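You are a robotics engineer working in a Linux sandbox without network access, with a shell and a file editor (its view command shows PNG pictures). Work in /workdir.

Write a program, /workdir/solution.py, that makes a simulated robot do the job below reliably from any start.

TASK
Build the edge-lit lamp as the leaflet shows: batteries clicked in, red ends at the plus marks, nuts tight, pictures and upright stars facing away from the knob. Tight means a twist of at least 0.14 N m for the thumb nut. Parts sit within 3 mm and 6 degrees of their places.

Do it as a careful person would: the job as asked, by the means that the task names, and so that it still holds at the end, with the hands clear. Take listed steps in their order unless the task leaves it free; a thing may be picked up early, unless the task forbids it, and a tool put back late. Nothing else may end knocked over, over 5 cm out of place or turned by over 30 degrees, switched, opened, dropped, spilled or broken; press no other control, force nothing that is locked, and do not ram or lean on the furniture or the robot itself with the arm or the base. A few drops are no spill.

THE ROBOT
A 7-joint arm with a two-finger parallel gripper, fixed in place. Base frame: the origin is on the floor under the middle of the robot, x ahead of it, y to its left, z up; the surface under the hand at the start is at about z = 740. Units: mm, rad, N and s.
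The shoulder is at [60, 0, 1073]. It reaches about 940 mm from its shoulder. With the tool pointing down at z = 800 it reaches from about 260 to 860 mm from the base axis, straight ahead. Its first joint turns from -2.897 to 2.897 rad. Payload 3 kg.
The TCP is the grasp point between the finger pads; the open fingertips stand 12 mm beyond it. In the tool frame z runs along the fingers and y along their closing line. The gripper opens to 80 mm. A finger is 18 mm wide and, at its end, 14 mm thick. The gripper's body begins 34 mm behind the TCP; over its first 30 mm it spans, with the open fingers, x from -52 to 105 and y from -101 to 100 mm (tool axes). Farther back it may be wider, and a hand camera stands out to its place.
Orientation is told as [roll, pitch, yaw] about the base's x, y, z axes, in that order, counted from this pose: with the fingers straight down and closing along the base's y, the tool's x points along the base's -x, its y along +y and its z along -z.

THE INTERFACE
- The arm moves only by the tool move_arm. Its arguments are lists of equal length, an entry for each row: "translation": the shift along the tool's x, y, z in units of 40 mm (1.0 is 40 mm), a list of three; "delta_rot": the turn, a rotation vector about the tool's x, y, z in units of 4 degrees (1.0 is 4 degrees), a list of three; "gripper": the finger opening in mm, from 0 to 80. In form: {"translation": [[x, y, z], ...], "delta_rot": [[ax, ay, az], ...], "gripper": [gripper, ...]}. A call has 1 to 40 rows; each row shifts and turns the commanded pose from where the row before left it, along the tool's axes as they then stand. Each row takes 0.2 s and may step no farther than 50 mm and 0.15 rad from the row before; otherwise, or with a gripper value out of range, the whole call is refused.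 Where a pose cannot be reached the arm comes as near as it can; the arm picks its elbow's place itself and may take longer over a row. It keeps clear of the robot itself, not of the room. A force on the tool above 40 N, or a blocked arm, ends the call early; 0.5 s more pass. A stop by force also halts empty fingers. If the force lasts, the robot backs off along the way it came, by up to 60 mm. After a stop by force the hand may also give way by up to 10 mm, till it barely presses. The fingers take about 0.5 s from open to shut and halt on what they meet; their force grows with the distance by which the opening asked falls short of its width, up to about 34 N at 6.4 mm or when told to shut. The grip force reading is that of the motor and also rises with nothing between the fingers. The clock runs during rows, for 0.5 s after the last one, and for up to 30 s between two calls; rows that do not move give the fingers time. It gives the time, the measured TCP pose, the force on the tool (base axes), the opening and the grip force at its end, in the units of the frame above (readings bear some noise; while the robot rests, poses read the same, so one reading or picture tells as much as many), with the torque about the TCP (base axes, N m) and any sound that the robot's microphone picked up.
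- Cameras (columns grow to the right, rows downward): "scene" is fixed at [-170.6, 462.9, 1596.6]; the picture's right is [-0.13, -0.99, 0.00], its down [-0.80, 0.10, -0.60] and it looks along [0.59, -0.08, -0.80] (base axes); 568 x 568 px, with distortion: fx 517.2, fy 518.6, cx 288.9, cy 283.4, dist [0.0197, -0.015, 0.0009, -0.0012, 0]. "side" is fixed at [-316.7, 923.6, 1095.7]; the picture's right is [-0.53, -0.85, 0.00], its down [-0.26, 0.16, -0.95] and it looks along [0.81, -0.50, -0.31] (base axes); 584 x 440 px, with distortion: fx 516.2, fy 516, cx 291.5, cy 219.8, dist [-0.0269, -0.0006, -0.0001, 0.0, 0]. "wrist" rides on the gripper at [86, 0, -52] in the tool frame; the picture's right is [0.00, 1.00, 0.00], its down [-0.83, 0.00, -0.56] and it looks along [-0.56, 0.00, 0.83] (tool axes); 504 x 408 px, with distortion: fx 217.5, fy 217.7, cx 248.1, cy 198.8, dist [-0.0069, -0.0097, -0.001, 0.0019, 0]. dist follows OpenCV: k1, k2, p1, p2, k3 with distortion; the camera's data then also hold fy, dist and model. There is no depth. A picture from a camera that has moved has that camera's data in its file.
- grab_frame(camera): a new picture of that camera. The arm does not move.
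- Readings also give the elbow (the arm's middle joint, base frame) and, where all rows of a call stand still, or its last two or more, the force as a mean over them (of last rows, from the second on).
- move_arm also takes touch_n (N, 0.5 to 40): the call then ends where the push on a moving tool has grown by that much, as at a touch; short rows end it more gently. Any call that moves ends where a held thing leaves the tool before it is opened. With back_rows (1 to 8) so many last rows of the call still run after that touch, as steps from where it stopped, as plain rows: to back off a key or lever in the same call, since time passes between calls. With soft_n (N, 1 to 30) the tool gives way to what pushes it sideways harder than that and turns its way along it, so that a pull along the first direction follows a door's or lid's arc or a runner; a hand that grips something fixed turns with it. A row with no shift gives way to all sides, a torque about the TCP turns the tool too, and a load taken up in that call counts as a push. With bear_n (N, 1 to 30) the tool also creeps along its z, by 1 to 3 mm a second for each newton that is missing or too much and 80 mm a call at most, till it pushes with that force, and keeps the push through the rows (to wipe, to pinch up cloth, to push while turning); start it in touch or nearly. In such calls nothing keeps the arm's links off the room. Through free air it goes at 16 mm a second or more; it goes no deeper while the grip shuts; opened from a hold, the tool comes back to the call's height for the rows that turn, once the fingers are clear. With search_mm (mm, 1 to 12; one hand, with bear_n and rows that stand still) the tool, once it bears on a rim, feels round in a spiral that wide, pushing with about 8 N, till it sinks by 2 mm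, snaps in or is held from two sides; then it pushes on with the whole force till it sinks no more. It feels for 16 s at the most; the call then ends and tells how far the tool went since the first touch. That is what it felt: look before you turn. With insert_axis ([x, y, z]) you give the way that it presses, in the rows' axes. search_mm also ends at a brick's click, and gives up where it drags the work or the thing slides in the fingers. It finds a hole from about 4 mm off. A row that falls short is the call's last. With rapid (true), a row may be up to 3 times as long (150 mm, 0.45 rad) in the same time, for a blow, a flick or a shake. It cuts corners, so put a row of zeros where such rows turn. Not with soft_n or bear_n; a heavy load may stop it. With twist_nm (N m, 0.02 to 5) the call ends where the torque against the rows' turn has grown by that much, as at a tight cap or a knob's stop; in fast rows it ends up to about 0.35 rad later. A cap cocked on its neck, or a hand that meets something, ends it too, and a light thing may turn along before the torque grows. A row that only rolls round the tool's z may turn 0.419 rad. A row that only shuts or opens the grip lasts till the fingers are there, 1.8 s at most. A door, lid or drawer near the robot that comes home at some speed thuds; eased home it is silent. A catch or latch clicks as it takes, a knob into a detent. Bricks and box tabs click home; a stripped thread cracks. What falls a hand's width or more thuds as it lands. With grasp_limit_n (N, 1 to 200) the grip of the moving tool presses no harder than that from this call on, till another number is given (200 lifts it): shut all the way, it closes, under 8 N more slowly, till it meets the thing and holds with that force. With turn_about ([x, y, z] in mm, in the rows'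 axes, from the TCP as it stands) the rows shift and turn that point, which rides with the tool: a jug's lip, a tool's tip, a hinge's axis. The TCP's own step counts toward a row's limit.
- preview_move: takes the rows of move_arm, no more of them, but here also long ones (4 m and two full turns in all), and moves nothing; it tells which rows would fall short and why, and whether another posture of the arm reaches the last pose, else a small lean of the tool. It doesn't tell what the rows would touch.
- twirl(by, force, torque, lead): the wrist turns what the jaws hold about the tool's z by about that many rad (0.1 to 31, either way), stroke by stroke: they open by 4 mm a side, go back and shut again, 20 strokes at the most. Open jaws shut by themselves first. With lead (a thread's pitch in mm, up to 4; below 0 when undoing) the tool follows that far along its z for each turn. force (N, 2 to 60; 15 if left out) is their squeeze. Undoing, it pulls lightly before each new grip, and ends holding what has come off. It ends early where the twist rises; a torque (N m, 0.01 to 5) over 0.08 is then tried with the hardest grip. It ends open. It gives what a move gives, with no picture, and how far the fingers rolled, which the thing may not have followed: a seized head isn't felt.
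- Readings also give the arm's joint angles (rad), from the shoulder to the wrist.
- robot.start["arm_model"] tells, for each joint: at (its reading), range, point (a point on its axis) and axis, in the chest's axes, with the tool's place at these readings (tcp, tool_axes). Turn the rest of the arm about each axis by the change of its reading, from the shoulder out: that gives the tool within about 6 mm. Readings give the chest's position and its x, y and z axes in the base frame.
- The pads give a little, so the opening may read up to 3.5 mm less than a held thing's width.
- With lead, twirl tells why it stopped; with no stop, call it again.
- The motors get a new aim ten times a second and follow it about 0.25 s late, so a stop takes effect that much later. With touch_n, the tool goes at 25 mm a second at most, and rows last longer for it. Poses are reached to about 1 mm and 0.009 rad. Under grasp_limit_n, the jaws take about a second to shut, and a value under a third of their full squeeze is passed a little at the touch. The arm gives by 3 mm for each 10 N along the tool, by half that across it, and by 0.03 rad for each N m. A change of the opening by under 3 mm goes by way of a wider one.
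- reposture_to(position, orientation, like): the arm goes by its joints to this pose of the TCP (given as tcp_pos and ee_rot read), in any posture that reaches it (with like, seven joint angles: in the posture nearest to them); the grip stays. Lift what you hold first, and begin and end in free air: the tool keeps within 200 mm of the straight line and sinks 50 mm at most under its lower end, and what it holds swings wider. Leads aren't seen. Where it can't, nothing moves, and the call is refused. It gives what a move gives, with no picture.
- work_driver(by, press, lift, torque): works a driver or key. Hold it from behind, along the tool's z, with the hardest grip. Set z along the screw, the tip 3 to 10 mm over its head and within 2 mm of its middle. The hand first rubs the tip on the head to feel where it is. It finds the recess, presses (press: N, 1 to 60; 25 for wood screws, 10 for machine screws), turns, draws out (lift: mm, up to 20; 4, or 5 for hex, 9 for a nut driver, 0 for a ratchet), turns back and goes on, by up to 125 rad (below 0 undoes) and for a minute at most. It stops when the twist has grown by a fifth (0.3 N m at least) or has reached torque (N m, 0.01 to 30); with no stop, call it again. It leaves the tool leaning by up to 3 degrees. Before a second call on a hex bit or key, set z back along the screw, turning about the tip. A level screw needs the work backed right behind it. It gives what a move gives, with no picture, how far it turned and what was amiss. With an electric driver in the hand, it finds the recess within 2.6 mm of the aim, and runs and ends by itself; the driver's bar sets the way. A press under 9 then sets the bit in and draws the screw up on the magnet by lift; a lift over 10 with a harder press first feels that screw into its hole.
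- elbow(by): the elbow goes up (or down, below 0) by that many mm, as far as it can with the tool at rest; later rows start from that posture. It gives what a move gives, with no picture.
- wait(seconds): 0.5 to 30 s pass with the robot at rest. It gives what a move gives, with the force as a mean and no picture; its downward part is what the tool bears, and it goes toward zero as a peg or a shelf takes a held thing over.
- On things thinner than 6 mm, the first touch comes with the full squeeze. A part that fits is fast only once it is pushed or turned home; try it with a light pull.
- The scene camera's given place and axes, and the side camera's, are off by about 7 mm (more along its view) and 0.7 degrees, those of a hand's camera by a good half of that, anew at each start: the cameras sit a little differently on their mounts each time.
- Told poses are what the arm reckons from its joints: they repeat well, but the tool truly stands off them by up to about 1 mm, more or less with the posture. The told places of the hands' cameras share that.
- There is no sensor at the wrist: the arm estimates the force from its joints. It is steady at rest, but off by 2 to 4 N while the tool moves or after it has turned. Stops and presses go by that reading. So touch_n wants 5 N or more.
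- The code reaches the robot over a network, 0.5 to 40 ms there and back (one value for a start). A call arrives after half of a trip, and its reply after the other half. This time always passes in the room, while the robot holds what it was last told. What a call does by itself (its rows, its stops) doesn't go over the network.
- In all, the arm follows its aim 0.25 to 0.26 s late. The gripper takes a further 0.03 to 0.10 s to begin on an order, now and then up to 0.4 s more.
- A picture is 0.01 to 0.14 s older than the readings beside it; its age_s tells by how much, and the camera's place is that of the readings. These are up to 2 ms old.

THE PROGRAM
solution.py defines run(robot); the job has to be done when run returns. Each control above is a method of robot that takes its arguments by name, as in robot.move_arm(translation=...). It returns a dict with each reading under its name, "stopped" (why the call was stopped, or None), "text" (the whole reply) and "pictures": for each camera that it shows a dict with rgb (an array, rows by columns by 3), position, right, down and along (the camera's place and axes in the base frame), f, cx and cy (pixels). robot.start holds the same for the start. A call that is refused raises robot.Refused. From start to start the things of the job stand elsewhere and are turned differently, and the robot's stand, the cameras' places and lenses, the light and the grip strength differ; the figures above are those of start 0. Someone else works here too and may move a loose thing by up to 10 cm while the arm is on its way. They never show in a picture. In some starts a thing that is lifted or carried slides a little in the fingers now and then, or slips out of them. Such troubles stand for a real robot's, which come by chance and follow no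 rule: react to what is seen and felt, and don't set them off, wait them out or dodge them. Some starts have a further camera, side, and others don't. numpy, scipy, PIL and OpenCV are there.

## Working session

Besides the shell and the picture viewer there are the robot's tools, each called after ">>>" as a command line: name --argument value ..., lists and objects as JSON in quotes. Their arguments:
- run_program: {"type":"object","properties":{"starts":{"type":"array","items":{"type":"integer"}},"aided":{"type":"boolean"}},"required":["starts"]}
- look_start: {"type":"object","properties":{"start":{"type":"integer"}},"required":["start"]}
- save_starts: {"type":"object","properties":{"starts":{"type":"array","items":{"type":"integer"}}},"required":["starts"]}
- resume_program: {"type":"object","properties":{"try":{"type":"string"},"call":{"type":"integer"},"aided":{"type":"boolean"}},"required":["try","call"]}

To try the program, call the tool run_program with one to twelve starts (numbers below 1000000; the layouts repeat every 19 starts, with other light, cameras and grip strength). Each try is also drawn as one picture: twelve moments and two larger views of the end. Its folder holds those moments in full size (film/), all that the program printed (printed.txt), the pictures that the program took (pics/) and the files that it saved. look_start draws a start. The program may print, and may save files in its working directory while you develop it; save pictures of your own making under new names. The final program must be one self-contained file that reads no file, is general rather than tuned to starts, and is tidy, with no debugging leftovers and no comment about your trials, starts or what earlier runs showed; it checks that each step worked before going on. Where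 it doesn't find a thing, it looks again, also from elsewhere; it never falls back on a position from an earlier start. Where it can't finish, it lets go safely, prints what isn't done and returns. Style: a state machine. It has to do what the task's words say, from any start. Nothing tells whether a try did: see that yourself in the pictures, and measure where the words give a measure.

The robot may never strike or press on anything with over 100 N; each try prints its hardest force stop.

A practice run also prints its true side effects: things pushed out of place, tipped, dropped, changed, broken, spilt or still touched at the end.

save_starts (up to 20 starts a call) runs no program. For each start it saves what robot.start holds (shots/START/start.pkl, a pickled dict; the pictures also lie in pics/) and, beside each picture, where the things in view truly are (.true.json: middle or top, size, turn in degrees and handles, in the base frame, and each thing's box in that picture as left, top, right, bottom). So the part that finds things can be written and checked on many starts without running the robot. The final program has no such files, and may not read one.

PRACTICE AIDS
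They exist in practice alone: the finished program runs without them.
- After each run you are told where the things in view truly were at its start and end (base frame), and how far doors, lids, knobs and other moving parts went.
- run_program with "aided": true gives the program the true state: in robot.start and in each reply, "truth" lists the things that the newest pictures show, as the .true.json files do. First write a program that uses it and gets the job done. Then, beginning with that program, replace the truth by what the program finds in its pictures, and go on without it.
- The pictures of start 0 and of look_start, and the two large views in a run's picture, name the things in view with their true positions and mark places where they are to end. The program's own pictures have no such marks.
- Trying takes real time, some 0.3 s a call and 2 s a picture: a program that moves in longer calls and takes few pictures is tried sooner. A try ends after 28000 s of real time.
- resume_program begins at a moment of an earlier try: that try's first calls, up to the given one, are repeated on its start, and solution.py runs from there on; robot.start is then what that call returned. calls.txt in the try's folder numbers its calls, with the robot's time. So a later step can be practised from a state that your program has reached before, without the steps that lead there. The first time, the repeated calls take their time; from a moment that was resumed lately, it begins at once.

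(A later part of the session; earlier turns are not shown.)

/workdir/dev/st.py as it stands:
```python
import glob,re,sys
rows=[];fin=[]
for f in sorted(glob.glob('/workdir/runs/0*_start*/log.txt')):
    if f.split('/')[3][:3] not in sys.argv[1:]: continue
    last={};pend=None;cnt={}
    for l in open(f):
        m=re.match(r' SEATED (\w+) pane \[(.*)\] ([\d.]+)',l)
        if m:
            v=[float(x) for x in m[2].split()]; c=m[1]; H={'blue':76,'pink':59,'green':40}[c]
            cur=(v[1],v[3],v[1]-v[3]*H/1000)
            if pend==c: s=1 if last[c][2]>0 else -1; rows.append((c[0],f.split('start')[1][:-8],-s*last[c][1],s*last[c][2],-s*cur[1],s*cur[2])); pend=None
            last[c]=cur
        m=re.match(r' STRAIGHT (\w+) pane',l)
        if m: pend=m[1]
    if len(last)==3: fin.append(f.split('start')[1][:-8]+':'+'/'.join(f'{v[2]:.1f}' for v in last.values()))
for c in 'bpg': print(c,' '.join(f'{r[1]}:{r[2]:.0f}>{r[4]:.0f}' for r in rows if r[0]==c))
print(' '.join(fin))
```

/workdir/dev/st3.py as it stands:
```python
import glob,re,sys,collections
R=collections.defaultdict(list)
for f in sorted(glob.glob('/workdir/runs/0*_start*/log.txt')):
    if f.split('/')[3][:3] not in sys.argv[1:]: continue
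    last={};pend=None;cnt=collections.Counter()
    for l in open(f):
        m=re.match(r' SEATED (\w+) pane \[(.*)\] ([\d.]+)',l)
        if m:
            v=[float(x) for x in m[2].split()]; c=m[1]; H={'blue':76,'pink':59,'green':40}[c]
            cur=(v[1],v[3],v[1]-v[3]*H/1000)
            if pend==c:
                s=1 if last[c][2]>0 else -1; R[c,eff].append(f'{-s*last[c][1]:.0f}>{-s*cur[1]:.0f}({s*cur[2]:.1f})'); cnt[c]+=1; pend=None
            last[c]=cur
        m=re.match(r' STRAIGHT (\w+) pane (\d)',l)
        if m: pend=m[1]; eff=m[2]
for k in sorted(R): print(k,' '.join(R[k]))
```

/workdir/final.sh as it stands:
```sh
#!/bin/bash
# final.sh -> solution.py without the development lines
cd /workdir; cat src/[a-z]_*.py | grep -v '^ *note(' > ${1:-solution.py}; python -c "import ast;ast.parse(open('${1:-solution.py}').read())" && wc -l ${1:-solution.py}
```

```bash
cd /workdir && python dev/st.py 035 | tail -3; python dev/st3.py 035 | tail -50; cat dev/off.py
```

```text
p 141:88>-41 141:41>-3 144:48>-49 144:49>-48 144:48>12 144:77>-10 146:69>-12 148:54>-45 148:45>0 148:30>8 150:32>-38 150:38>-36 150:35>-24 150:24>-8 156:35>39 156:39>-8 158:35>-23 162:68>-31 162:31>-33
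g 141:74>18 148:42>-5
141:-2.3/-0.1/-0.0 142:-0.2/-0.9/0.3 144:0.2/0.2/-0.7 146:-0.3/1.0/0.1 148:-1.2/0.1/-0.5 150:-1.8/0.2/-0.5 153:0.1/-1.4/-0.1 156:0.3/-0.5/-1.6 158:0.2/1.4/-0.9 162:-0.2/-1.1/0.4
('blue', '0') 28>-2(-0.0) 48>-53(-2.7) 53>-57(-3.3) 57>-49(-2.4) 49>-43(-2.8) 43>-30(-2.0) 30>-1(0.2) 40>-47(-2.7) 47>-52(-2.8) 52>-52(-2.7) 52>-50(-2.8) 50>-44(-2.3) 43>-42(-2.8) 42>-49(-2.4) 49>-51(-3.4) 51>-42(-1.9) 42>-41(-2.7) 41>-32(-2.2) 32>18(1.2) 57>-37(-2.0) 37>-42(-2.8) 42>-39(-2.1) 44>-4(0.2) 26>-38(-1.8) 38>3(-0.3) 43>-41(-2.0) 41>-48(-3.5) 48>-31(-2.0) 31>-27(-2.5) 27>-31(-1.9) 31>18(1.2) 49>-35(-1.8) 31>20(1.0) 42>-51(-2.8) 51>21(1.2) 39>3(-0.0) 94>15(2.1) 48>-33(-2.8) 33>-37(-1.8) 43>-41(-2.9) 41>-36(-1.5) 43>-35(-3.0) 35>-41(-1.8) 19>-31(-1.7) 31>18(1.1) 41>-36(-1.6) 36>-33(-2.9) 33>-32(-1.6) 32>0(-0.3) 16>-4(0.3)
('blue', '1') 15>-48(-2.5) 18>-2(0.2)
('green', '0') 74>18(-0.1) 42>-5(0.4)
('pink', '0') 88>-41(-1.5) 41>-3(0.2) 48>-49(-2.1) 49>-48(-1.7) 48>12(0.2) 77>-10(0.2) 69>-12(-0.9) 54>-45(-1.8) 45>0(0.4) 32>-38(-1.9) 38>-36(-1.7) 35>-24(-1.8) 24>-8(0.3) 35>39(2.1) 35>-23(-1.6) 68>-31(-1.9) 31>-33(-1.1)
('pink', '1') 30>8(0.6) 39>-8(0.6)
# rows: start yaw base(2) short(2) short(2) long(2) star(2) deck(2) green(2) pink(2) blue(2)
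import sys,numpy as np,re,glob
for l in sys.stdin:
    v=[float(x) for x in l.split()]
    if not v: continue
    s,yaw=int(v[0]),np.radians(v[1]); P=np.array(v[2:]).reshape(-1,2)@[1,1j]
    c=P[:5].mean(); u=np.exp(1j*yaw); d=(P[1]-P[2])/u; d*=np.sign(d.real); e=(P[3]-P[4])/u/1j
    u*=np.exp(1j*(np.angle(d)*.4+np.angle(e)*.25))
    q=(P[5:]-c)/u-np.array([0,-40j,-12j,16j]); cam={}
    for f in glob.glob(f'/workdir/runs/*_start{s}/log.txt'):
        for m in re.finditer(r' SEATED (\w+) pane \[(.*)\]',open(f).read()):
            w=[float(x) for x in m[2].split()]; H={'blue':76,'pink':59,'green':40}[m[1]]; cam[m[1][0]]=f'[{w[0]+w[4]*H/1e3:.1f},{w[1]-w[3]*H/1e3:.1f}]'
    print(s,' '.join(f'{n}({z.real:.1f},{z.imag:.1f})={abs(z):.1f}{cam.get(n,"")}' for n,z in zip('dgpb',q)))
```

```bash
cd /workdir && grep -n -i -E "truth|debug|open\(|imwrite|\.save|pickle|start [0-9]|run [0-9]|trial|earlier run|TODO|XXX|hook|import " /tmp/final.py | head -40; grep -n "print(" /tmp/final.py; python -m pyflakes /tmp/final.py 2>&1 | head; sed -n 1,140p /tmp/final.py
```

```text
6:import copy
7:import math
8:from collections import Counter
9:from contextlib import suppress
10:from enum import Enum, auto
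11:from functools import lru_cache
12:from itertools import islice, product
14:import cv2
15:import numpy as np
16:from scipy.sparse import coo_matrix, csgraph
17:from scipy.spatial import cKDTree
2049:                print(f"{state.name}: {trouble}")
2419:        print("The lamp is built.")
2423:        print("Not done:", ", ".join(name for name, _ in STEPS[first:]) or "putting the rack back")
python3.13: No module named pyflakes
"""Builds the edge-lit lamp in the leaflet's order, guided by the wrist camera and by touch.

Lengths are in mm and angles in rad. Poses are 4 x 4 matrices. In the lamp's own frame x runs
to the right as seen from the front, y towards the batteries, and z up from the base plate.
"""
import copy
import math
from collections import Counter
from contextlib import suppress
from enum import Enum, auto
from functools import lru_cache
from itertools import islice, product

import cv2
import numpy as np
from scipy.sparse import coo_matrix, csgraph
from scipy.spatial import cKDTree

cv2.setNumThreads(1)

# ---------------------------------------------------------------------------- geometry

UP = np.array([0.0, 0.0, 1.0])
FINGERS_DOWN = np.diag([-1.0, 1.0, -1.0, 1.0])
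inv = np.linalg.inv
norm = np.linalg.norm


def shift(x=0.0, y=0.0, z=0.0):
    pose = np.eye(4)
    pose[:3, 3] = x, y, z
    return pose


def turn(x=0.0, y=0.0, z=0.0):
    """The turn by a rotation vector."""
    pose = np.eye(4)
    pose[:3, :3] = cv2.Rodrigues(np.array([x, y, z], float))[0]
    return pose


def flat(x, y, z, yaw):
    """A level pose."""
    return shift(x, y, z) @ turn(z=yaw)


def nudge(six):
    return shift(*six[:3]) @ turn(*six[3:])


def offset(a, b):
    """The shift and rotation vector that lead from pose a to pose b, in a's axes."""
    step = inv(a) @ b
    return np.r_[step[:3, 3], cv2.Rodrigues(step[:3, :3])[0].ravel()]


def apply(pose, points):
    return np.asarray(points, float) @ pose[:3, :3].T + pose[:3, 3]


def lattice(xs, ys, zs):
    return np.array(list(product(*map(np.atleast_1d, (xs, ys, zs)))), float).reshape(-1, 3)


def turns(count, whole=2 * math.pi):
    """Evenly spread angles."""
    return np.arange(count) * whole / count


def in_plan(points):
    """Points seen from above, as complex numbers."""
    return np.asarray(points)[..., :2] @ [1, 1j]


def yaw_of(pose):
    return math.atan2(-pose[0, 1], pose[1, 1])


def wrap(angle):
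    return (angle + math.pi) % (2 * math.pi) - math.pi


def unit(vector):
    return vector / np.maximum(norm(vector, axis=-1, keepdims=True), 1e-9)


def raised(pose, height):
    return shift(z=height) @ pose


def hand_at(point, yaw, lean=0.0):
    """A tool pose with the camera looking towards yaw; a positive lean points the fingers that way too."""
    return flat(*point, yaw) @ turn(y=-lean) @ FINGERS_DOWN


def least_squares(misfit, sigma, start=None, rounds=4, spread=0.3):
    """Robust Gauss-Newton fit of parameters that are expected within sigma of zero."""
    x = np.zeros(len(sigma)) if start is None else start.copy()
    steps = np.minimum(sigma, 1e-3)
    for _ in range(rounds):
        error = misfit(x)
        slope = np.stack([(misfit(x + step * axis) - error) / step
                          for step, axis in zip(steps, np.eye(len(x)))], 1)
        scale = max(spread, 1.5 * np.median(np.abs(error)))
        weight = 0.25 / (scale ** 2 + error ** 2) * scale ** 2 / (scale ** 2 + 0.1 * error ** 2)
        normal = slope.T @ (slope * weight[:, None]) + np.diag(sigma ** -2.0)
        x -= np.linalg.solve(normal, slope.T @ (weight * error) + x / sigma ** 2)
    return x, np.sqrt(np.diag(inv(normal)))


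# ---------------------------------------------------------------------------- solid models

FAR = 40.0
# Colours relative to the table's, as red, green, blue.
TONES = {
    "pale": (1.0, 1.0, 1.0), "print": (0.45, 0.3, 0.22), "black": (0.15, 0.15, 0.15),
    "green": (0.15, 0.6, 0.33), "pink": (0.8, 0.3, 0.52), "blue": (0.17, 0.35, 0.72),
    "red": (0.8, 0.2, 0.17), "navy": (0.17, 0.2, 0.3), "wood": (0.55, 0.36, 0.23),
    "birch": (1.0, 0.97, 0.82), "brass": (0.65, 0.46, 0.08), "slot": (0.15, 0.1, 0.07),
    "grey": (0.3, 0.32, 0.35), "unknown": (math.nan,) * 3,
}


class Solid:
    """A convex prism: an outline in x and y, drawn along z and then placed."""

    def __init__(self, outline, low, high, tone, place=np.eye(4), spacing=2.5):
        outline = cv2.convexHull(np.array(outline, np.float32))[:, 0].astype(float)
        count = len(outline)
        sides = unit(np.roll(outline, -1, 0) - outline) @ [[0, -1, 0], [1, 0, 0]]
        bottom, top = (np.c_[outline, np.full(count, z)] for z in (low, high))
        self.shade, self.tone = tone, np.array(TONES[tone])
        self.corners = apply(place, np.vstack([bottom, top]))
        self.normals = np.vstack([sides, -UP, UP]) @ place[:3, :3].T
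        self.levels = (self.corners @ self.normals.T).max(0)
        points, tangents, faces = [], [], []
        for i in range(count):
            j = (i + 1) % count
            for a, b, pair in ((i, j, (i, count)), (count + i, count + j, (i, count + 1)), (j, count + j, (i, j))):
                line = self.corners[b] - self.corners[a]
```

```bash
cd /workdir && ./final.sh && cmp solution.py /tmp/final.py && cp solution.py dev/final_036.py
```

```text
2432 solution.py
```

>>> run_program --starts '[152,154,155,157,159,163,164,166,168,170]'

```text
start 152: the program ran to its end; ended at 1640 s after 587 calls; force stops 0; side effects: none; picture: runs/036_start152/film.png
truly, at the start (base frame, mm): lamp base middle [530.0, 468.0, 769.0], turned -43.0 degrees; green light bar middle [279.0, 586.0, 749.0], turned -151.0 degrees; pink light bar middle [114.0, 657.0, 749.0], turned 20.0 degrees; blue light bar middle [173.0, 541.0, 749.0], turned -42.0 degrees; short panel middle [574.0, 217.0, 763.0], turned -61.0 degrees; short panel middle [613.0, 238.0, 763.0], turned -61.0 degrees; long panel middle [652.0, 259.0, 763.0], turned -61.0 degrees; star panel middle [690.0, 280.0, 763.0], turned -61.0 degrees; green pane middle [729.0, 301.0, 786.0], turned -61.0 degrees; pink pane middle [767.0, 322.0, 805.0], turned -61.0 degrees; blue pane middle [806.0, 344.0, 822.0], turned -61.0 degrees; slotted deck middle [350.0, 715.0, 773.0], turned -34.0 degrees; battery middle [417.0, 397.0, 747.0], turned 148.0 degrees; battery middle [270.0, 373.0, 747.0], turned -49.0 degrees; battery middle [717.0, 484.0, 747.0], turned 140.0 degrees; thumb nut middle [357.0, 401.0, 747.0], turned 145.0 degrees
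truly, at the end (base frame, mm): lamp base middle [524.0, 463.0, 769.0], turned -43.0 degrees; green light bar middle [497.0, 433.0, 760.0], turned -44.0 degrees; pink light bar middle [516.0, 454.0, 760.0], turned -43.0 degrees; blue light bar middle [535.0, 474.0, 760.0], turned 137.0 degrees; short panel middle [450.0, 532.0, 768.0], turned 47.0 degrees; short panel middle [598.0, 393.0, 768.0], turned 47.0 degrees; long panel middle [577.0, 519.0, 768.0], turned -43.0 degrees; star panel middle [472.0, 407.0, 768.0], turned -43.0 degrees; green pane middle [496.0, 435.0, 803.0], turned -44.0 degrees; pink pane middle [515.0, 455.0, 822.0], turned -44.0 degrees; blue pane middle [535.0, 475.0, 839.0], turned -43.0 degrees; slotted deck middle [524.0, 463.0, 798.0], turned -44.0 degrees; battery middle [515.0, 537.0, 762.0], turned -44.0 degrees; battery middle [557.0, 498.0, 762.0], turned -43.0 degrees; battery middle [598.0, 459.0, 762.0], turned -43.0 degrees; thumb nut middle [546.0, 335.0, 797.0], turned 76.0 degrees
FIT: the long panel did not go in
PICK: the pink pane slipped out of the fingers
The lamp is built.

start 154: the program ran to its end; ended at 1656 s after 585 calls; force stops 1, the hardest at 40 N; side effects: none; picture: runs/036_start154/film.png
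truly, at the start (base frame, mm): lamp base middle [558.0, 546.0, 769.0], turned -53.0 degrees; green light bar middle [119.0, 637.0, 749.0], turned 132.0 degrees; pink light bar middle [225.0, 608.0, 749.0], turned -28.0 degrees; blue light bar middle [457.0, 456.0, 749.0], turned -32.0 degrees; short panel middle [614.0, 128.0, 763.0], turned -23.0 degrees; short panel middle [632.0, 168.0, 763.0], turned -23.0 degrees; long panel middle [649.0, 209.0, 763.0], turned -23.0 degrees; star panel middle [667.0, 249.0, 763.0], turned -23.0 degrees; green pane middle [684.0, 289.0, 786.0], turned -23.0 degrees; pink pane middle [702.0, 330.0, 805.0], turned -23.0 degrees; blue pane middle [719.0, 370.0, 822.0], turned -23.0 degrees; slotted deck middle [342.0, 720.0, 773.0], turned -55.0 degrees; battery middle [740.0, 455.0, 747.0], turned 150.0 degrees; battery middle [260.0, 476.0, 747.0], turned -66.0 degrees; battery middle [385.0, 399.0, 747.0], turned -128.0 degrees; thumb nut middle [368.0, 446.0, 747.0], turned -64.0 degrees
truly, at the end (base frame, mm): lamp base middle [500.0, 524.0, 769.0], turned -42.0 degrees; green light bar middle [473.0, 494.0, 760.0], turned 138.0 degrees; pink light bar middle [491.0, 515.0, 760.0], turned 138.0 degrees; blue light bar middle [510.0, 536.0, 760.0], turned 138.0 degrees; short panel middle [424.0, 592.0, 768.0], turned 48.0 degrees; short panel middle [574.0, 455.0, 768.0], turned 48.0 degrees; long panel middle [551.0, 580.0, 768.0], turned -42.0 degrees; star panel middle [447.0, 467.0, 768.0], turned -42.0 degrees; green pane middle [473.0, 494.0, 803.0], turned -42.0 degrees; pink pane middle [492.0, 515.0, 822.0], turned -42.0 degrees; blue pane middle [510.0, 534.0, 839.0], turned -42.0 degrees; slotted deck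 middle [500.0, 524.0, 798.0], turned -42.0 degrees; battery middle [573.0, 521.0, 762.0], turned -42.0 degrees; battery middle [531.0, 560.0, 762.0], turned -43.0 degrees; battery middle [489.0, 598.0, 762.0], turned -43.0 degrees; thumb nut middle [523.0, 397.0, 797.0], turned -134.0 degrees
The lamp is built.

start 155: the program ran to its end; ended at 1476 s after 548 calls; force stops 0; side effects: none; picture: runs/036_start155/film.png
truly, at the start (base frame, mm): lamp base middle [495.0, 646.0, 769.0], turned 47.0 degrees; green light bar middle [264.0, 688.0, 749.0], turned 136.0 degrees; pink light bar middle [111.0, 689.0, 749.0], turned 150.0 degrees; blue light bar middle [196.0, 549.0, 749.0], turned -50.0 degrees; short panel middle [565.0, 260.0, 763.0], turned -40.0 degrees; short panel middle [593.0, 294.0, 763.0], turned -40.0 degrees; long panel middle [621.0, 327.0, 763.0], turned -40.0 degrees; star panel middle [650.0, 361.0, 763.0], turned -40.0 degrees; green pane middle [678.0, 395.0, 786.0], turned -40.0 degrees; pink pane middle [706.0, 428.0, 805.0], turned -40.0 degrees; blue pane middle [735.0, 462.0, 822.0], turned -40.0 degrees; slotted deck middle [294.0, 829.0, 773.0], turned -49.0 degrees; battery middle [199.0, 677.0, 747.0], turned -27.0 degrees; battery middle [584.0, 490.0, 747.0], turned 145.0 degrees; battery middle [598.0, 546.0, 747.0], turned -175.0 degrees; thumb nut middle [251.0, 634.0, 747.0], turned 52.0 degrees
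truly, at the end (base frame, mm): lamp base middle [428.0, 557.0, 769.0], turned -24.0 degrees; green light bar middle [412.0, 521.0, 760.0], turned -24.0 degrees; pink light bar middle [423.0, 546.0, 760.0], turned -24.0 degrees; blue light bar middle [434.0, 572.0, 760.0], turned 156.0 degrees; short panel middle [335.0, 599.0, 768.0], turned 66.0 degrees; short panel middle [521.0, 515.0, 768.0], turned 66.0 degrees; long panel middle [459.0, 627.0, 768.0], turned 156.0 degrees; star panel middle [397.0, 487.0, 768.0], turned -24.0 degrees; green pane middle [678.0, 395.0, 786.0], turned -40.0 degrees; pink pane middle [706.0, 429.0, 805.0], turned -40.0 degrees; blue pane middle [735.0, 462.0, 822.0], turned -40.0 degrees; slotted deck middle [429.0, 557.0, 798.0], turned -24.0 degrees; battery middle [395.0, 624.0, 762.0], turned -24.0 degrees; battery middle [499.0, 578.0, 762.0], turned -24.0 degrees; battery middle [447.0, 601.0, 762.0], turned -24.0 degrees; thumb nut middle [554.0, 586.0, 797.0], turned 2.0 degrees
PICK: the fingers met something on the way down to the battery
PICK: the nut is not where it was
PICK: the nut is not where it was
PICK: the nut is not where it was
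PICK: the nut is not where it was
PICK: the nut is not where it was
PICK: the nut is not where it was
PICK: the nut is not where it was
PICK: the nut is not where it was
PICK: the nut is not where it was
PICK: the nut is not where it was
PICK: the nut is not where it was
PICK: the nut is not where it was
PICK: the nut is not where it was
Not done: nut, blue pane, pink pane, green pane

start 157: the program ran to its end; ended at 1722 s after 626 calls; force stops 0; side effects: none; picture: runs/036_start157/film.png
truly, at the start (base frame, mm): lamp base middle [580.0, 474.0, 769.0], turned -45.0 degrees; green light bar middle [264.0, 566.0, 749.0], turned -41.0 degrees; pink light bar middle [347.0, 469.0, 749.0], turned 38.0 degrees; blue light bar middle [329.0, 609.0, 749.0], turned 139.0 degrees; short panel middle [618.0, 199.0, 763.0], turned -55.0 degrees; short panel middle [654.0, 224.0, 763.0], turned -55.0 degrees; long panel middle [690.0, 249.0, 763.0], turned -55.0 degrees; star panel middle [726.0, 275.0, 763.0], turned -55.0 degrees; green pane middle [761.0, 300.0, 786.0], turned -55.0 degrees; pink pane middle [797.0, 326.0, 805.0], turned -55.0 degrees; blue pane middle [833.0, 351.0, 822.0], turned -55.0 degrees; slotted deck middle [420.0, 730.0, 773.0], turned -61.0 degrees; battery middle [493.0, 366.0, 747.0], turned 154.0 degrees; battery middle [704.0, 538.0, 747.0], turned 174.0 degrees; battery middle [361.0, 384.0, 747.0], turned -56.0 degrees; thumb nut middle [239.0, 503.0, 747.0], turned 108.0 degrees
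truly, at the end (base frame, mm): lamp base middle [553.0, 477.0, 769.0], turned -43.0 degrees; green light bar middle [526.0, 448.0, 760.0], turned -42.0 degrees; pink light bar middle [544.0, 468.0, 760.0], turned -43.0 degrees; blue light bar middle [564.0, 489.0, 760.0], turned -42.0 degrees; short panel middle [477.0, 546.0, 768.0], turned 47.0 degrees; short panel middle [627.0, 408.0, 768.0], turned 47.0 degrees; long panel middle [604.0, 534.0, 768.0], turned -43.0 degrees; star panel middle [500.0, 420.0, 768.0], turned -43.0 degrees; green pane middle [526.0, 446.0, 803.0], turned -43.0 degrees; pink pane middle [543.0, 467.0, 822.0], turned -43.0 degrees; blue pane middle [564.0, 488.0, 839.0], turned -43.0 degrees; slotted deck middle [553.0, 476.0, 798.0], turned -43.0 degrees; battery middle [585.0, 513.0, 762.0], turned -43.0 degrees; battery middle [627.0, 474.0, 762.0], turned -42.0 degrees; battery middle [543.0, 551.0, 762.0], turned -43.0 degrees; thumb nut middle [681.0, 465.0, 797.0], turned 43.0 degrees
FIT: the right panel did not go in
FIT: nothing was felt under the blue pane
The lamp is built.

start 159: the program ran to its end; ended at 1800 s after 639 calls; force stops 0; side effects: none; picture: runs/036_start159/film.png
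truly, at the start (base frame, mm): lamp base middle [561.0, 531.0, 769.0], turned 141.0 degrees; green light bar middle [184.0, 641.0, 749.0], turned 139.0 degrees; pink light bar middle [568.0, 702.0, 749.0], turned 135.0 degrees; blue light bar middle [282.0, 552.0, 749.0], turned -75.0 degrees; short panel middle [606.0, 203.0, 763.0], turned -43.0 degrees; short panel middle [636.0, 235.0, 763.0], turned -43.0 degrees; long panel middle [666.0, 267.0, 763.0], turned -43.0 degrees; star panel middle [696.0, 299.0, 763.0], turned -43.0 degrees; green pane middle [726.0, 331.0, 786.0], turned -43.0 degrees; pink pane middle [756.0, 363.0, 805.0], turned -43.0 degrees; blue pane middle [786.0, 395.0, 822.0], turned -43.0 degrees; slotted deck middle [349.0, 705.0, 773.0], turned -53.0 degrees; battery middle [575.0, 156.0, 747.0], turned -76.0 degrees; battery middle [822.0, 293.0, 747.0], turned -153.0 degrees; battery middle [696.0, 428.0, 747.0], turned -118.0 degrees; thumb nut middle [364.0, 448.0, 747.0], turned -110.0 degrees
truly, at the end (base frame, mm): lamp base middle [508.0, 505.0, 769.0], turned 139.0 degrees; green light bar middle [534.0, 535.0, 760.0], turned -41.0 degrees; pink light bar middle [515.0, 514.0, 760.0], turned 139.0 degrees; blue light bar middle [498.0, 493.0, 760.0], turned -41.0 degrees; short panel middle [585.0, 438.0, 768.0], turned 49.0 degrees; short panel middle [431.0, 572.0, 768.0], turned -131.0 degrees; long panel middle [458.0, 446.0, 768.0], turned -41.0 degrees; star panel middle [559.0, 563.0, 768.0], turned 139.0 degrees; green pane middle [535.0, 534.0, 803.0], turned 139.0 degrees; pink pane middle [517.0, 513.0, 822.0], turned 139.0 degrees; blue pane middle [497.0, 491.0, 839.0], turned 139.0 degrees; slotted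 deck middle [509.0, 504.0, 798.0], turned 139.0 degrees; battery middle [521.0, 431.0, 762.0], turned 139.0 degrees; battery middle [477.0, 468.0, 762.0], turned 140.0 degrees; thumb nut middle [535.0, 378.0, 797.0], turned 44.0 degrees; thumb nut middle [481.0, 631.0, 797.0], turned -49.0 degrees
PICK: the fingers met something on the way down to the pink bar
PICK: the fingers met something on the way down to the pink bar
PICK: the nut is not where it was
The lamp is built.

start 163: the program ran to its end; ended at 1496 s after 570 calls; force stops 2, the hardest at 43 N; side effects: none; picture: runs/036_start163/film.png
truly, at the start (base frame, mm): lamp base middle [503.0, 480.0, 769.0], turned -48.0 degrees; green light bar middle [190.0, 586.0, 749.0], turned -49.0 degrees; pink light bar middle [244.0, 593.0, 749.0], turned -36.0 degrees; blue light bar middle [138.0, 552.0, 749.0], turned -58.0 degrees; short panel middle [539.0, 187.0, 763.0], turned -51.0 degrees; short panel middle [573.0, 215.0, 763.0], turned -51.0 degrees; long panel middle [607.0, 243.0, 763.0], turned -51.0 degrees; star panel middle [641.0, 271.0, 763.0], turned -51.0 degrees; green pane middle [675.0, 299.0, 786.0], turned -51.0 degrees; pink pane middle [709.0, 327.0, 805.0], turned -51.0 degrees; blue pane middle [743.0, 354.0, 822.0], turned -51.0 degrees; slotted deck middle [307.0, 716.0, 773.0], turned -42.0 degrees; battery middle [448.0, 208.0, 747.0], turned 26.0 degrees; battery middle [331.0, 425.0, 747.0], turned -5.0 degrees; battery middle [612.0, 376.0, 747.0], turned 78.0 degrees; thumb nut middle [311.0, 525.0, 747.0], turned 171.0 degrees
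truly, at the end (base frame, mm): lamp base middle [468.0, 490.0, 769.0], turned -39.0 degrees; green light bar middle [444.0, 459.0, 760.0], turned -39.0 degrees; pink light bar middle [460.0, 481.0, 760.0], turned 142.0 degrees; blue light bar middle [478.0, 503.0, 760.0], turned 142.0 degrees; short panel middle [388.0, 554.0, 768.0], turned 52.0 degrees; short panel middle [547.0, 427.0, 768.0], turned 51.0 degrees; long panel middle [516.0, 551.0, 768.0], turned -39.0 degrees; star panel middle [420.0, 430.0, 768.0], turned -39.0 degrees; green pane middle [675.0, 299.0, 786.0], turned -51.0 degrees; pink pane middle [709.0, 326.0, 805.0], turned -51.0 degrees; blue pane middle [743.0, 354.0, 822.0], turned -51.0 degrees; slotted deck middle [468.0, 491.0, 798.0], turned -39.0 degrees; battery middle [452.0, 564.0, 762.0], turned -39.0 degrees; battery middle [497.0, 528.0, 762.0], turned -39.0 degrees; battery middle [542.0, 493.0, 762.0], turned -38.0 degrees; thumb nut middle [224.0, 541.0, 747.0], turned 138.0 degrees
FIT: the star panel did not go in
FIT: the star panel did not go in
FIT: the star panel did not go in
PICK: the nut was not gripped
PICK: the nut is not where it was
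PICK: the nut is not where it was
PICK: the nut is not where it was
PICK: the nut is not where it was
PICK: the nut is not where it was
PICK: the nut is not where it was
PICK: the nut is not where it was
PICK: the nut is not where it was
PICK: the nut is not where it was
PICK: the nut is not where it was
PICK: the nut is not where it was
PICK: the nut is not where it was
PICK: the nut is not where it was
PICK: the nut is not where it was
Not done: nut, blue pane, pink pane, green pane

start 164: the program ran to its end; ended at 1610 s after 575 calls; force stops 0; side effects: none; picture: runs/036_start164/film.png
truly, at the start (base frame, mm): lamp base middle [541.0, 509.0, 769.0], turned 29.0 degrees; green light bar middle [341.0, 472.0, 749.0], turned 126.0 degrees; pink light bar middle [164.0, 735.0, 749.0], turned 53.0 degrees; blue light bar middle [242.0, 578.0, 749.0], turned -140.0 degrees; short panel middle [608.0, 229.0, 763.0], turned -59.0 degrees; short panel middle [645.0, 252.0, 763.0], turned -59.0 degrees; long panel middle [683.0, 275.0, 763.0], turned -59.0 degrees; star panel middle [720.0, 298.0, 763.0], turned -59.0 degrees; green pane middle [758.0, 321.0, 786.0], turned -59.0 degrees; pink pane middle [796.0, 344.0, 805.0], turned -59.0 degrees; blue pane middle [833.0, 367.0, 822.0], turned -59.0 degrees; slotted deck middle [375.0, 699.0, 773.0], turned -46.0 degrees; battery middle [606.0, 111.0, 747.0], turned 101.0 degrees; battery middle [273.0, 409.0, 747.0], turned -128.0 degrees; battery middle [354.0, 308.0, 747.0], turned 152.0 degrees; thumb nut middle [233.0, 447.0, 747.0], turned -56.0 degrees
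truly, at the end (base frame, mm): lamp base middle [545.0, 455.0, 769.0], turned -32.0 degrees; green light bar middle [525.0, 421.0, 760.0], turned 148.0 degrees; pink light bar middle [540.0, 445.0, 760.0], turned -32.0 degrees; blue light bar middle [554.0, 469.0, 760.0], turned 148.0 degrees; short panel middle [459.0, 508.0, 768.0], turned 58.0 degrees; short panel middle [632.0, 402.0, 768.0], turned -122.0 degrees; long panel middle [585.0, 521.0, 768.0], turned 148.0 degrees; star panel middle [505.0, 390.0, 768.0], turned -32.0 degrees; green pane middle [525.0, 421.0, 803.0], turned -32.0 degrees; pink pane middle [540.0, 445.0, 822.0], turned -32.0 degrees; blue pane middle [553.0, 470.0, 839.0], turned -32.0 degrees; slotted deck middle [545.0, 456.0, 798.0], turned -32.0 degrees; battery middle [618.0, 467.0, 762.0], turned -31.0 degrees; battery middle [570.0, 497.0, 762.0], turned -32.0 degrees; battery middle [521.0, 526.0, 762.0], turned -32.0 degrees; thumb nut middle [498.0, 576.0, 797.0], turned -108.0 degrees
The lamp is built.

start 166: the program ran to its end; ended at 1822 s after 715 calls; force stops 0; side effects: none; picture: runs/036_start166/film.png
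truly, at the start (base frame, mm): lamp base middle [556.0, 556.0, 769.0], turned -42.0 degrees; green light bar middle [228.0, 667.0, 749.0], turned -32.0 degrees; pink light bar middle [275.0, 715.0, 749.0], turned 135.0 degrees; blue light bar middle [133.0, 776.0, 749.0], turned -165.0 degrees; short panel middle [624.0, 283.0, 763.0], turned -39.0 degrees; short panel middle [651.0, 318.0, 763.0], turned -39.0 degrees; long panel middle [678.0, 352.0, 763.0], turned -39.0 degrees; star panel middle [706.0, 386.0, 763.0], turned -39.0 degrees; green pane middle [733.0, 421.0, 786.0], turned -39.0 degrees; pink pane middle [761.0, 455.0, 805.0], turned -39.0 degrees; blue pane middle [788.0, 489.0, 822.0], turned -39.0 degrees; slotted deck middle [371.0, 795.0, 773.0], turned -45.0 degrees; battery middle [695.0, 590.0, 747.0], turned -22.0 degrees; battery middle [528.0, 344.0, 747.0], turned 65.0 degrees; battery middle [547.0, 265.0, 747.0], turned -84.0 degrees; thumb nut middle [328.0, 569.0, 747.0], turned -132.0 degrees
truly, at the end (base frame, mm): lamp base middle [442.0, 532.0, 769.0], turned 32.0 degrees; green light bar middle [464.0, 498.0, 760.0], turned 32.0 degrees; pink light bar middle [448.0, 521.0, 760.0], turned 33.0 degrees; blue light bar middle [433.0, 545.0, 760.0], turned -148.0 degrees; short panel middle [355.0, 478.0, 768.0], turned 122.0 degrees; short panel middle [529.0, 586.0, 768.0], turned 122.0 degrees; long panel middle [401.0, 597.0, 768.0], turned -148.0 degrees; star panel middle [483.0, 466.0, 768.0], turned 32.0 degrees; green pane middle [464.0, 498.0, 803.0], turned 33.0 degrees; pink pane middle [449.0, 522.0, 822.0], turned 33.0 degrees; blue pane middle [434.0, 545.0, 839.0], turned 33.0 degrees; slotted deck middle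 [442.0, 532.0, 798.0], turned 33.0 degrees; battery middle [464.0, 602.0, 762.0], turned 33.0 degrees; battery middle [416.0, 572.0, 762.0], turned 32.0 degrees; battery middle [367.0, 541.0, 762.0], turned 32.0 degrees; thumb nut middle [313.0, 543.0, 797.0], turned -136.0 degrees
PICK: the nut is not where it was
FIT: the deck did not go in
FIT: the deck did not go in
FIT: the deck did not go in
The lamp is built.

start 168: the program ran to its end; ended at 1620 s after 595 calls; force stops 0; side effects: none; picture: runs/036_start168/film.png
truly, at the start (base frame, mm): lamp base middle [474.0, 580.0, 769.0], turned -45.0 degrees; green light bar middle [129.0, 756.0, 749.0], turned 23.0 degrees; pink light bar middle [141.0, 626.0, 749.0], turned -46.0 degrees; blue light bar middle [295.0, 649.0, 749.0], turned -133.0 degrees; short panel middle [592.0, 265.0, 763.0], turned -30.0 degrees; short panel middle [614.0, 303.0, 763.0], turned -30.0 degrees; long panel middle [636.0, 341.0, 763.0], turned -30.0 degrees; star panel middle [658.0, 379.0, 763.0], turned -30.0 degrees; green pane middle [680.0, 417.0, 786.0], turned -30.0 degrees; pink pane middle [702.0, 455.0, 805.0], turned -30.0 degrees; blue pane middle [724.0, 493.0, 822.0], turned -30.0 degrees; slotted deck middle [315.0, 822.0, 773.0], turned -38.0 degrees; battery middle [477.0, 365.0, 747.0], turned 67.0 degrees; battery middle [308.0, 564.0, 747.0], turned -44.0 degrees; battery middle [571.0, 695.0, 747.0], turned 35.0 degrees; thumb nut middle [225.0, 693.0, 747.0], turned -53.0 degrees
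truly, at the end (base frame, mm): lamp base middle [430.0, 573.0, 769.0], turned -34.0 degrees; green light bar middle [408.0, 540.0, 760.0], turned 146.0 degrees; pink light bar middle [423.0, 563.0, 760.0], turned 146.0 degrees; blue light bar middle [438.0, 586.0, 760.0], turned 146.0 degrees; short panel middle [345.0, 630.0, 768.0], turned 56.0 degrees; short panel middle [514.0, 516.0, 768.0], turned 56.0 degrees; long panel middle [473.0, 636.0, 768.0], turned -34.0 degrees; star panel middle [387.0, 509.0, 768.0], turned -34.0 degrees; green pane middle [407.0, 539.0, 803.0], turned -34.0 degrees; pink pane middle [422.0, 561.0, 822.0], turned -34.0 degrees; blue pane middle [440.0, 586.0, 839.0], turned -34.0 degrees; slotted deck middle [429.0, 572.0, 798.0], turned -34.0 degrees; battery middle [456.0, 613.0, 762.0], turned -34.0 degrees; battery middle [409.0, 645.0, 762.0], turned -34.0 degrees; battery middle [503.0, 581.0, 762.0], turned -34.0 degrees; thumb nut middle [559.0, 580.0, 797.0], turned -118.0 degrees
The lamp is built.

start 170: the program ran to its end; ended at 1822 s after 716 calls; force stops 0; side effects: none; picture: runs/036_start170/film.png
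truly, at the start (base frame, mm): lamp base middle [575.0, 587.0, 769.0], turned -58.0 degrees; green light bar middle [209.0, 690.0, 749.0], turned -152.0 degrees; pink light bar middle [274.0, 621.0, 749.0], turned -178.0 degrees; blue light bar middle [453.0, 710.0, 749.0], turned 45.0 degrees; short panel middle [576.0, 252.0, 763.0], turned -46.0 degrees; short panel middle [608.0, 283.0, 763.0], turned -46.0 degrees; long panel middle [639.0, 313.0, 763.0], turned -46.0 degrees; star panel middle [671.0, 344.0, 763.0], turned -46.0 degrees; green pane middle [703.0, 375.0, 786.0], turned -46.0 degrees; pink pane middle [734.0, 406.0, 805.0], turned -46.0 degrees; blue pane middle [766.0, 436.0, 822.0], turned -46.0 degrees; slotted deck middle [340.0, 801.0, 773.0], turned -45.0 degrees; battery middle [429.0, 389.0, 747.0], turned -42.0 degrees; battery middle [415.0, 487.0, 747.0], turned 135.0 degrees; battery middle [253.0, 536.0, 747.0], turned 141.0 degrees; thumb nut middle [314.0, 542.0, 747.0], turned -37.0 degrees
truly, at the end (base frame, mm): lamp base middle [434.0, 556.0, 769.0], turned -48.0 degrees; green light bar middle [405.0, 529.0, 760.0], turned -48.0 degrees; pink light bar middle [425.0, 547.0, 760.0], turned 132.0 degrees; blue light bar middle [446.0, 567.0, 760.0], turned -48.0 degrees; short panel middle [367.0, 632.0, 768.0], turned 42.0 degrees; short panel middle [502.0, 480.0, 768.0], turned 42.0 degrees; long panel middle [492.0, 606.0, 768.0], turned -48.0 degrees; star panel middle [377.0, 504.0, 768.0], turned -48.0 degrees; green pane middle [405.0, 528.0, 803.0], turned -48.0 degrees; pink pane middle [419.0, 554.0, 836.0], turned -49.0 degrees; blue pane middle [446.0, 567.0, 839.0], turned -49.0 degrees; slotted deck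 middle [434.0, 555.0, 798.0], turned -48.0 degrees; battery middle [507.0, 546.0, 762.0], turned -48.0 degrees; battery middle [431.0, 631.0, 762.0], turned -49.0 degrees; battery middle [469.0, 588.0, 762.0], turned -48.0 degrees; thumb nut middle [445.0, 427.0, 797.0], turned -73.0 degrees
PICK: the nut is not where it was
FIT: the pink pane did not go in
The lamp is built.
```

```bash
cd /workdir; grep -n "not where it was" /tmp/final.py; for s in 155 163 170; do echo == $s; ls runs/036_start$s; ls runs/036_start$s/pics | tail -12; tail -25 runs/036_start$s/calls.txt | cut -c1-200; done
```

```text
1784:            raise Setback(f"the {body.name} is not where it was")
1882:                raise Setback("the lamp is not where it was")
== 155
calls.txt
film
film.png
pics
printed.txt
solution.py
583_wrist.json
583_wrist.png
586_wrist.json
586_wrist.png
591_wrist.json
591_wrist.png
594_wrist.json
594_wrist.png
599_wrist.json
599_wrist.png
603_wrist.json
603_wrist.png
522 1408.9 s reposture_to
523 1409.8 s move_arm
524 1409.8 s grab_frame
525 1421.5 s reposture_to
526 1422.7 s move_arm
527 1422.7 s grab_frame
528 1424.0 s move_arm
529 1425.1 s move_arm
530 1430.9 s reposture_to
531 1431.8 s move_arm
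532 1431.8 s grab_frame
533 1446.6 s reposture_to
534 1447.8 s move_arm
535 1447.8 s grab_frame
536 1449.0 s move_arm
537 1450.1 s move_arm
538 1455.0 s reposture_to
539 1455.9 s move_arm
540 1455.9 s grab_frame
541 1469.0 s reposture_to
542 1470.1 s move_arm
543 1470.1 s grab_frame
544 1472.0 s move_arm
545 1473.3 s move_arm
546 1475.7 s move_arm
== 163
calls.txt
film
film.png
pics
printed.txt
solution.py
590_wrist.json
590_wrist.png
595_wrist.json
595_wrist.png
600_wrist.json
600_wrist.png
606_wrist.json
606_wrist.png
622_wrist.json
622_wrist.png
625_wrist.json
625_wrist.png
546 1460.0 s reposture_to
547 1461.2 s move_arm
548 1461.2 s grab_frame
549 1463.3 s move_arm
550 1465.1 s move_arm
551 1466.2 s move_arm
552 1467.3 s move_arm
553 1468.9 s move_arm
554 1469.6 s move_arm
555 1470.9 s reposture_to
556 1472.3 s move_arm
557 1473.4 s move_arm
558 1475.6 s move_arm
559 1476.7 s move_arm
560 1477.9 s move_arm
561 1478.8 s move_arm
562 1480.0 s reposture_to
563 1480.9 s move_arm
564 1481.0 s grab_frame
565 1489.3 s reposture_to
566 1490.4 s move_arm
567 1490.5 s grab_frame
568 1492.3 s move_arm
569 1493.4 s move_arm
570 1495.8 s move_arm
== 170
calls.txt
film
film.png
pics
printed.txt
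solution.py
746_wrist.json
746_wrist.png
749_wrist.json
749_wrist.png
756_wrist.json
756_wrist.png
765_wrist.json
765_wrist.png
770_wrist.json
770_wrist.png
779_wrist.json
779_wrist.png
692 1783.3 s grab_frame
693 1784.9 s move_arm
694 1786.7 s move_arm
695 1787.8 s move_arm
696 1788.7 s move_arm
697 1790.2 s move_arm
698 1791.2 s move_arm
699 1792.0 s reposture_to
700 1793.7 s move_arm
701 1793.7 s grab_frame
702 1794.5 s move_arm
703 1796.7 s move_arm
704 1797.4 s move_arm
705 1798.4 s move_arm
706 1798.4 s grab_frame
707 1807.2 s move_arm
708 1811.8 s move_arm
709 1812.9 s move_arm
710 1813.8 s move_arm
711 1814.9 s move_arm
712 1816.4 s move_arm
713 1818.7 s reposture_to
714 1819.6 s move_arm
715 1819.7 s grab_frame
716 1822.3 s move_arm
```

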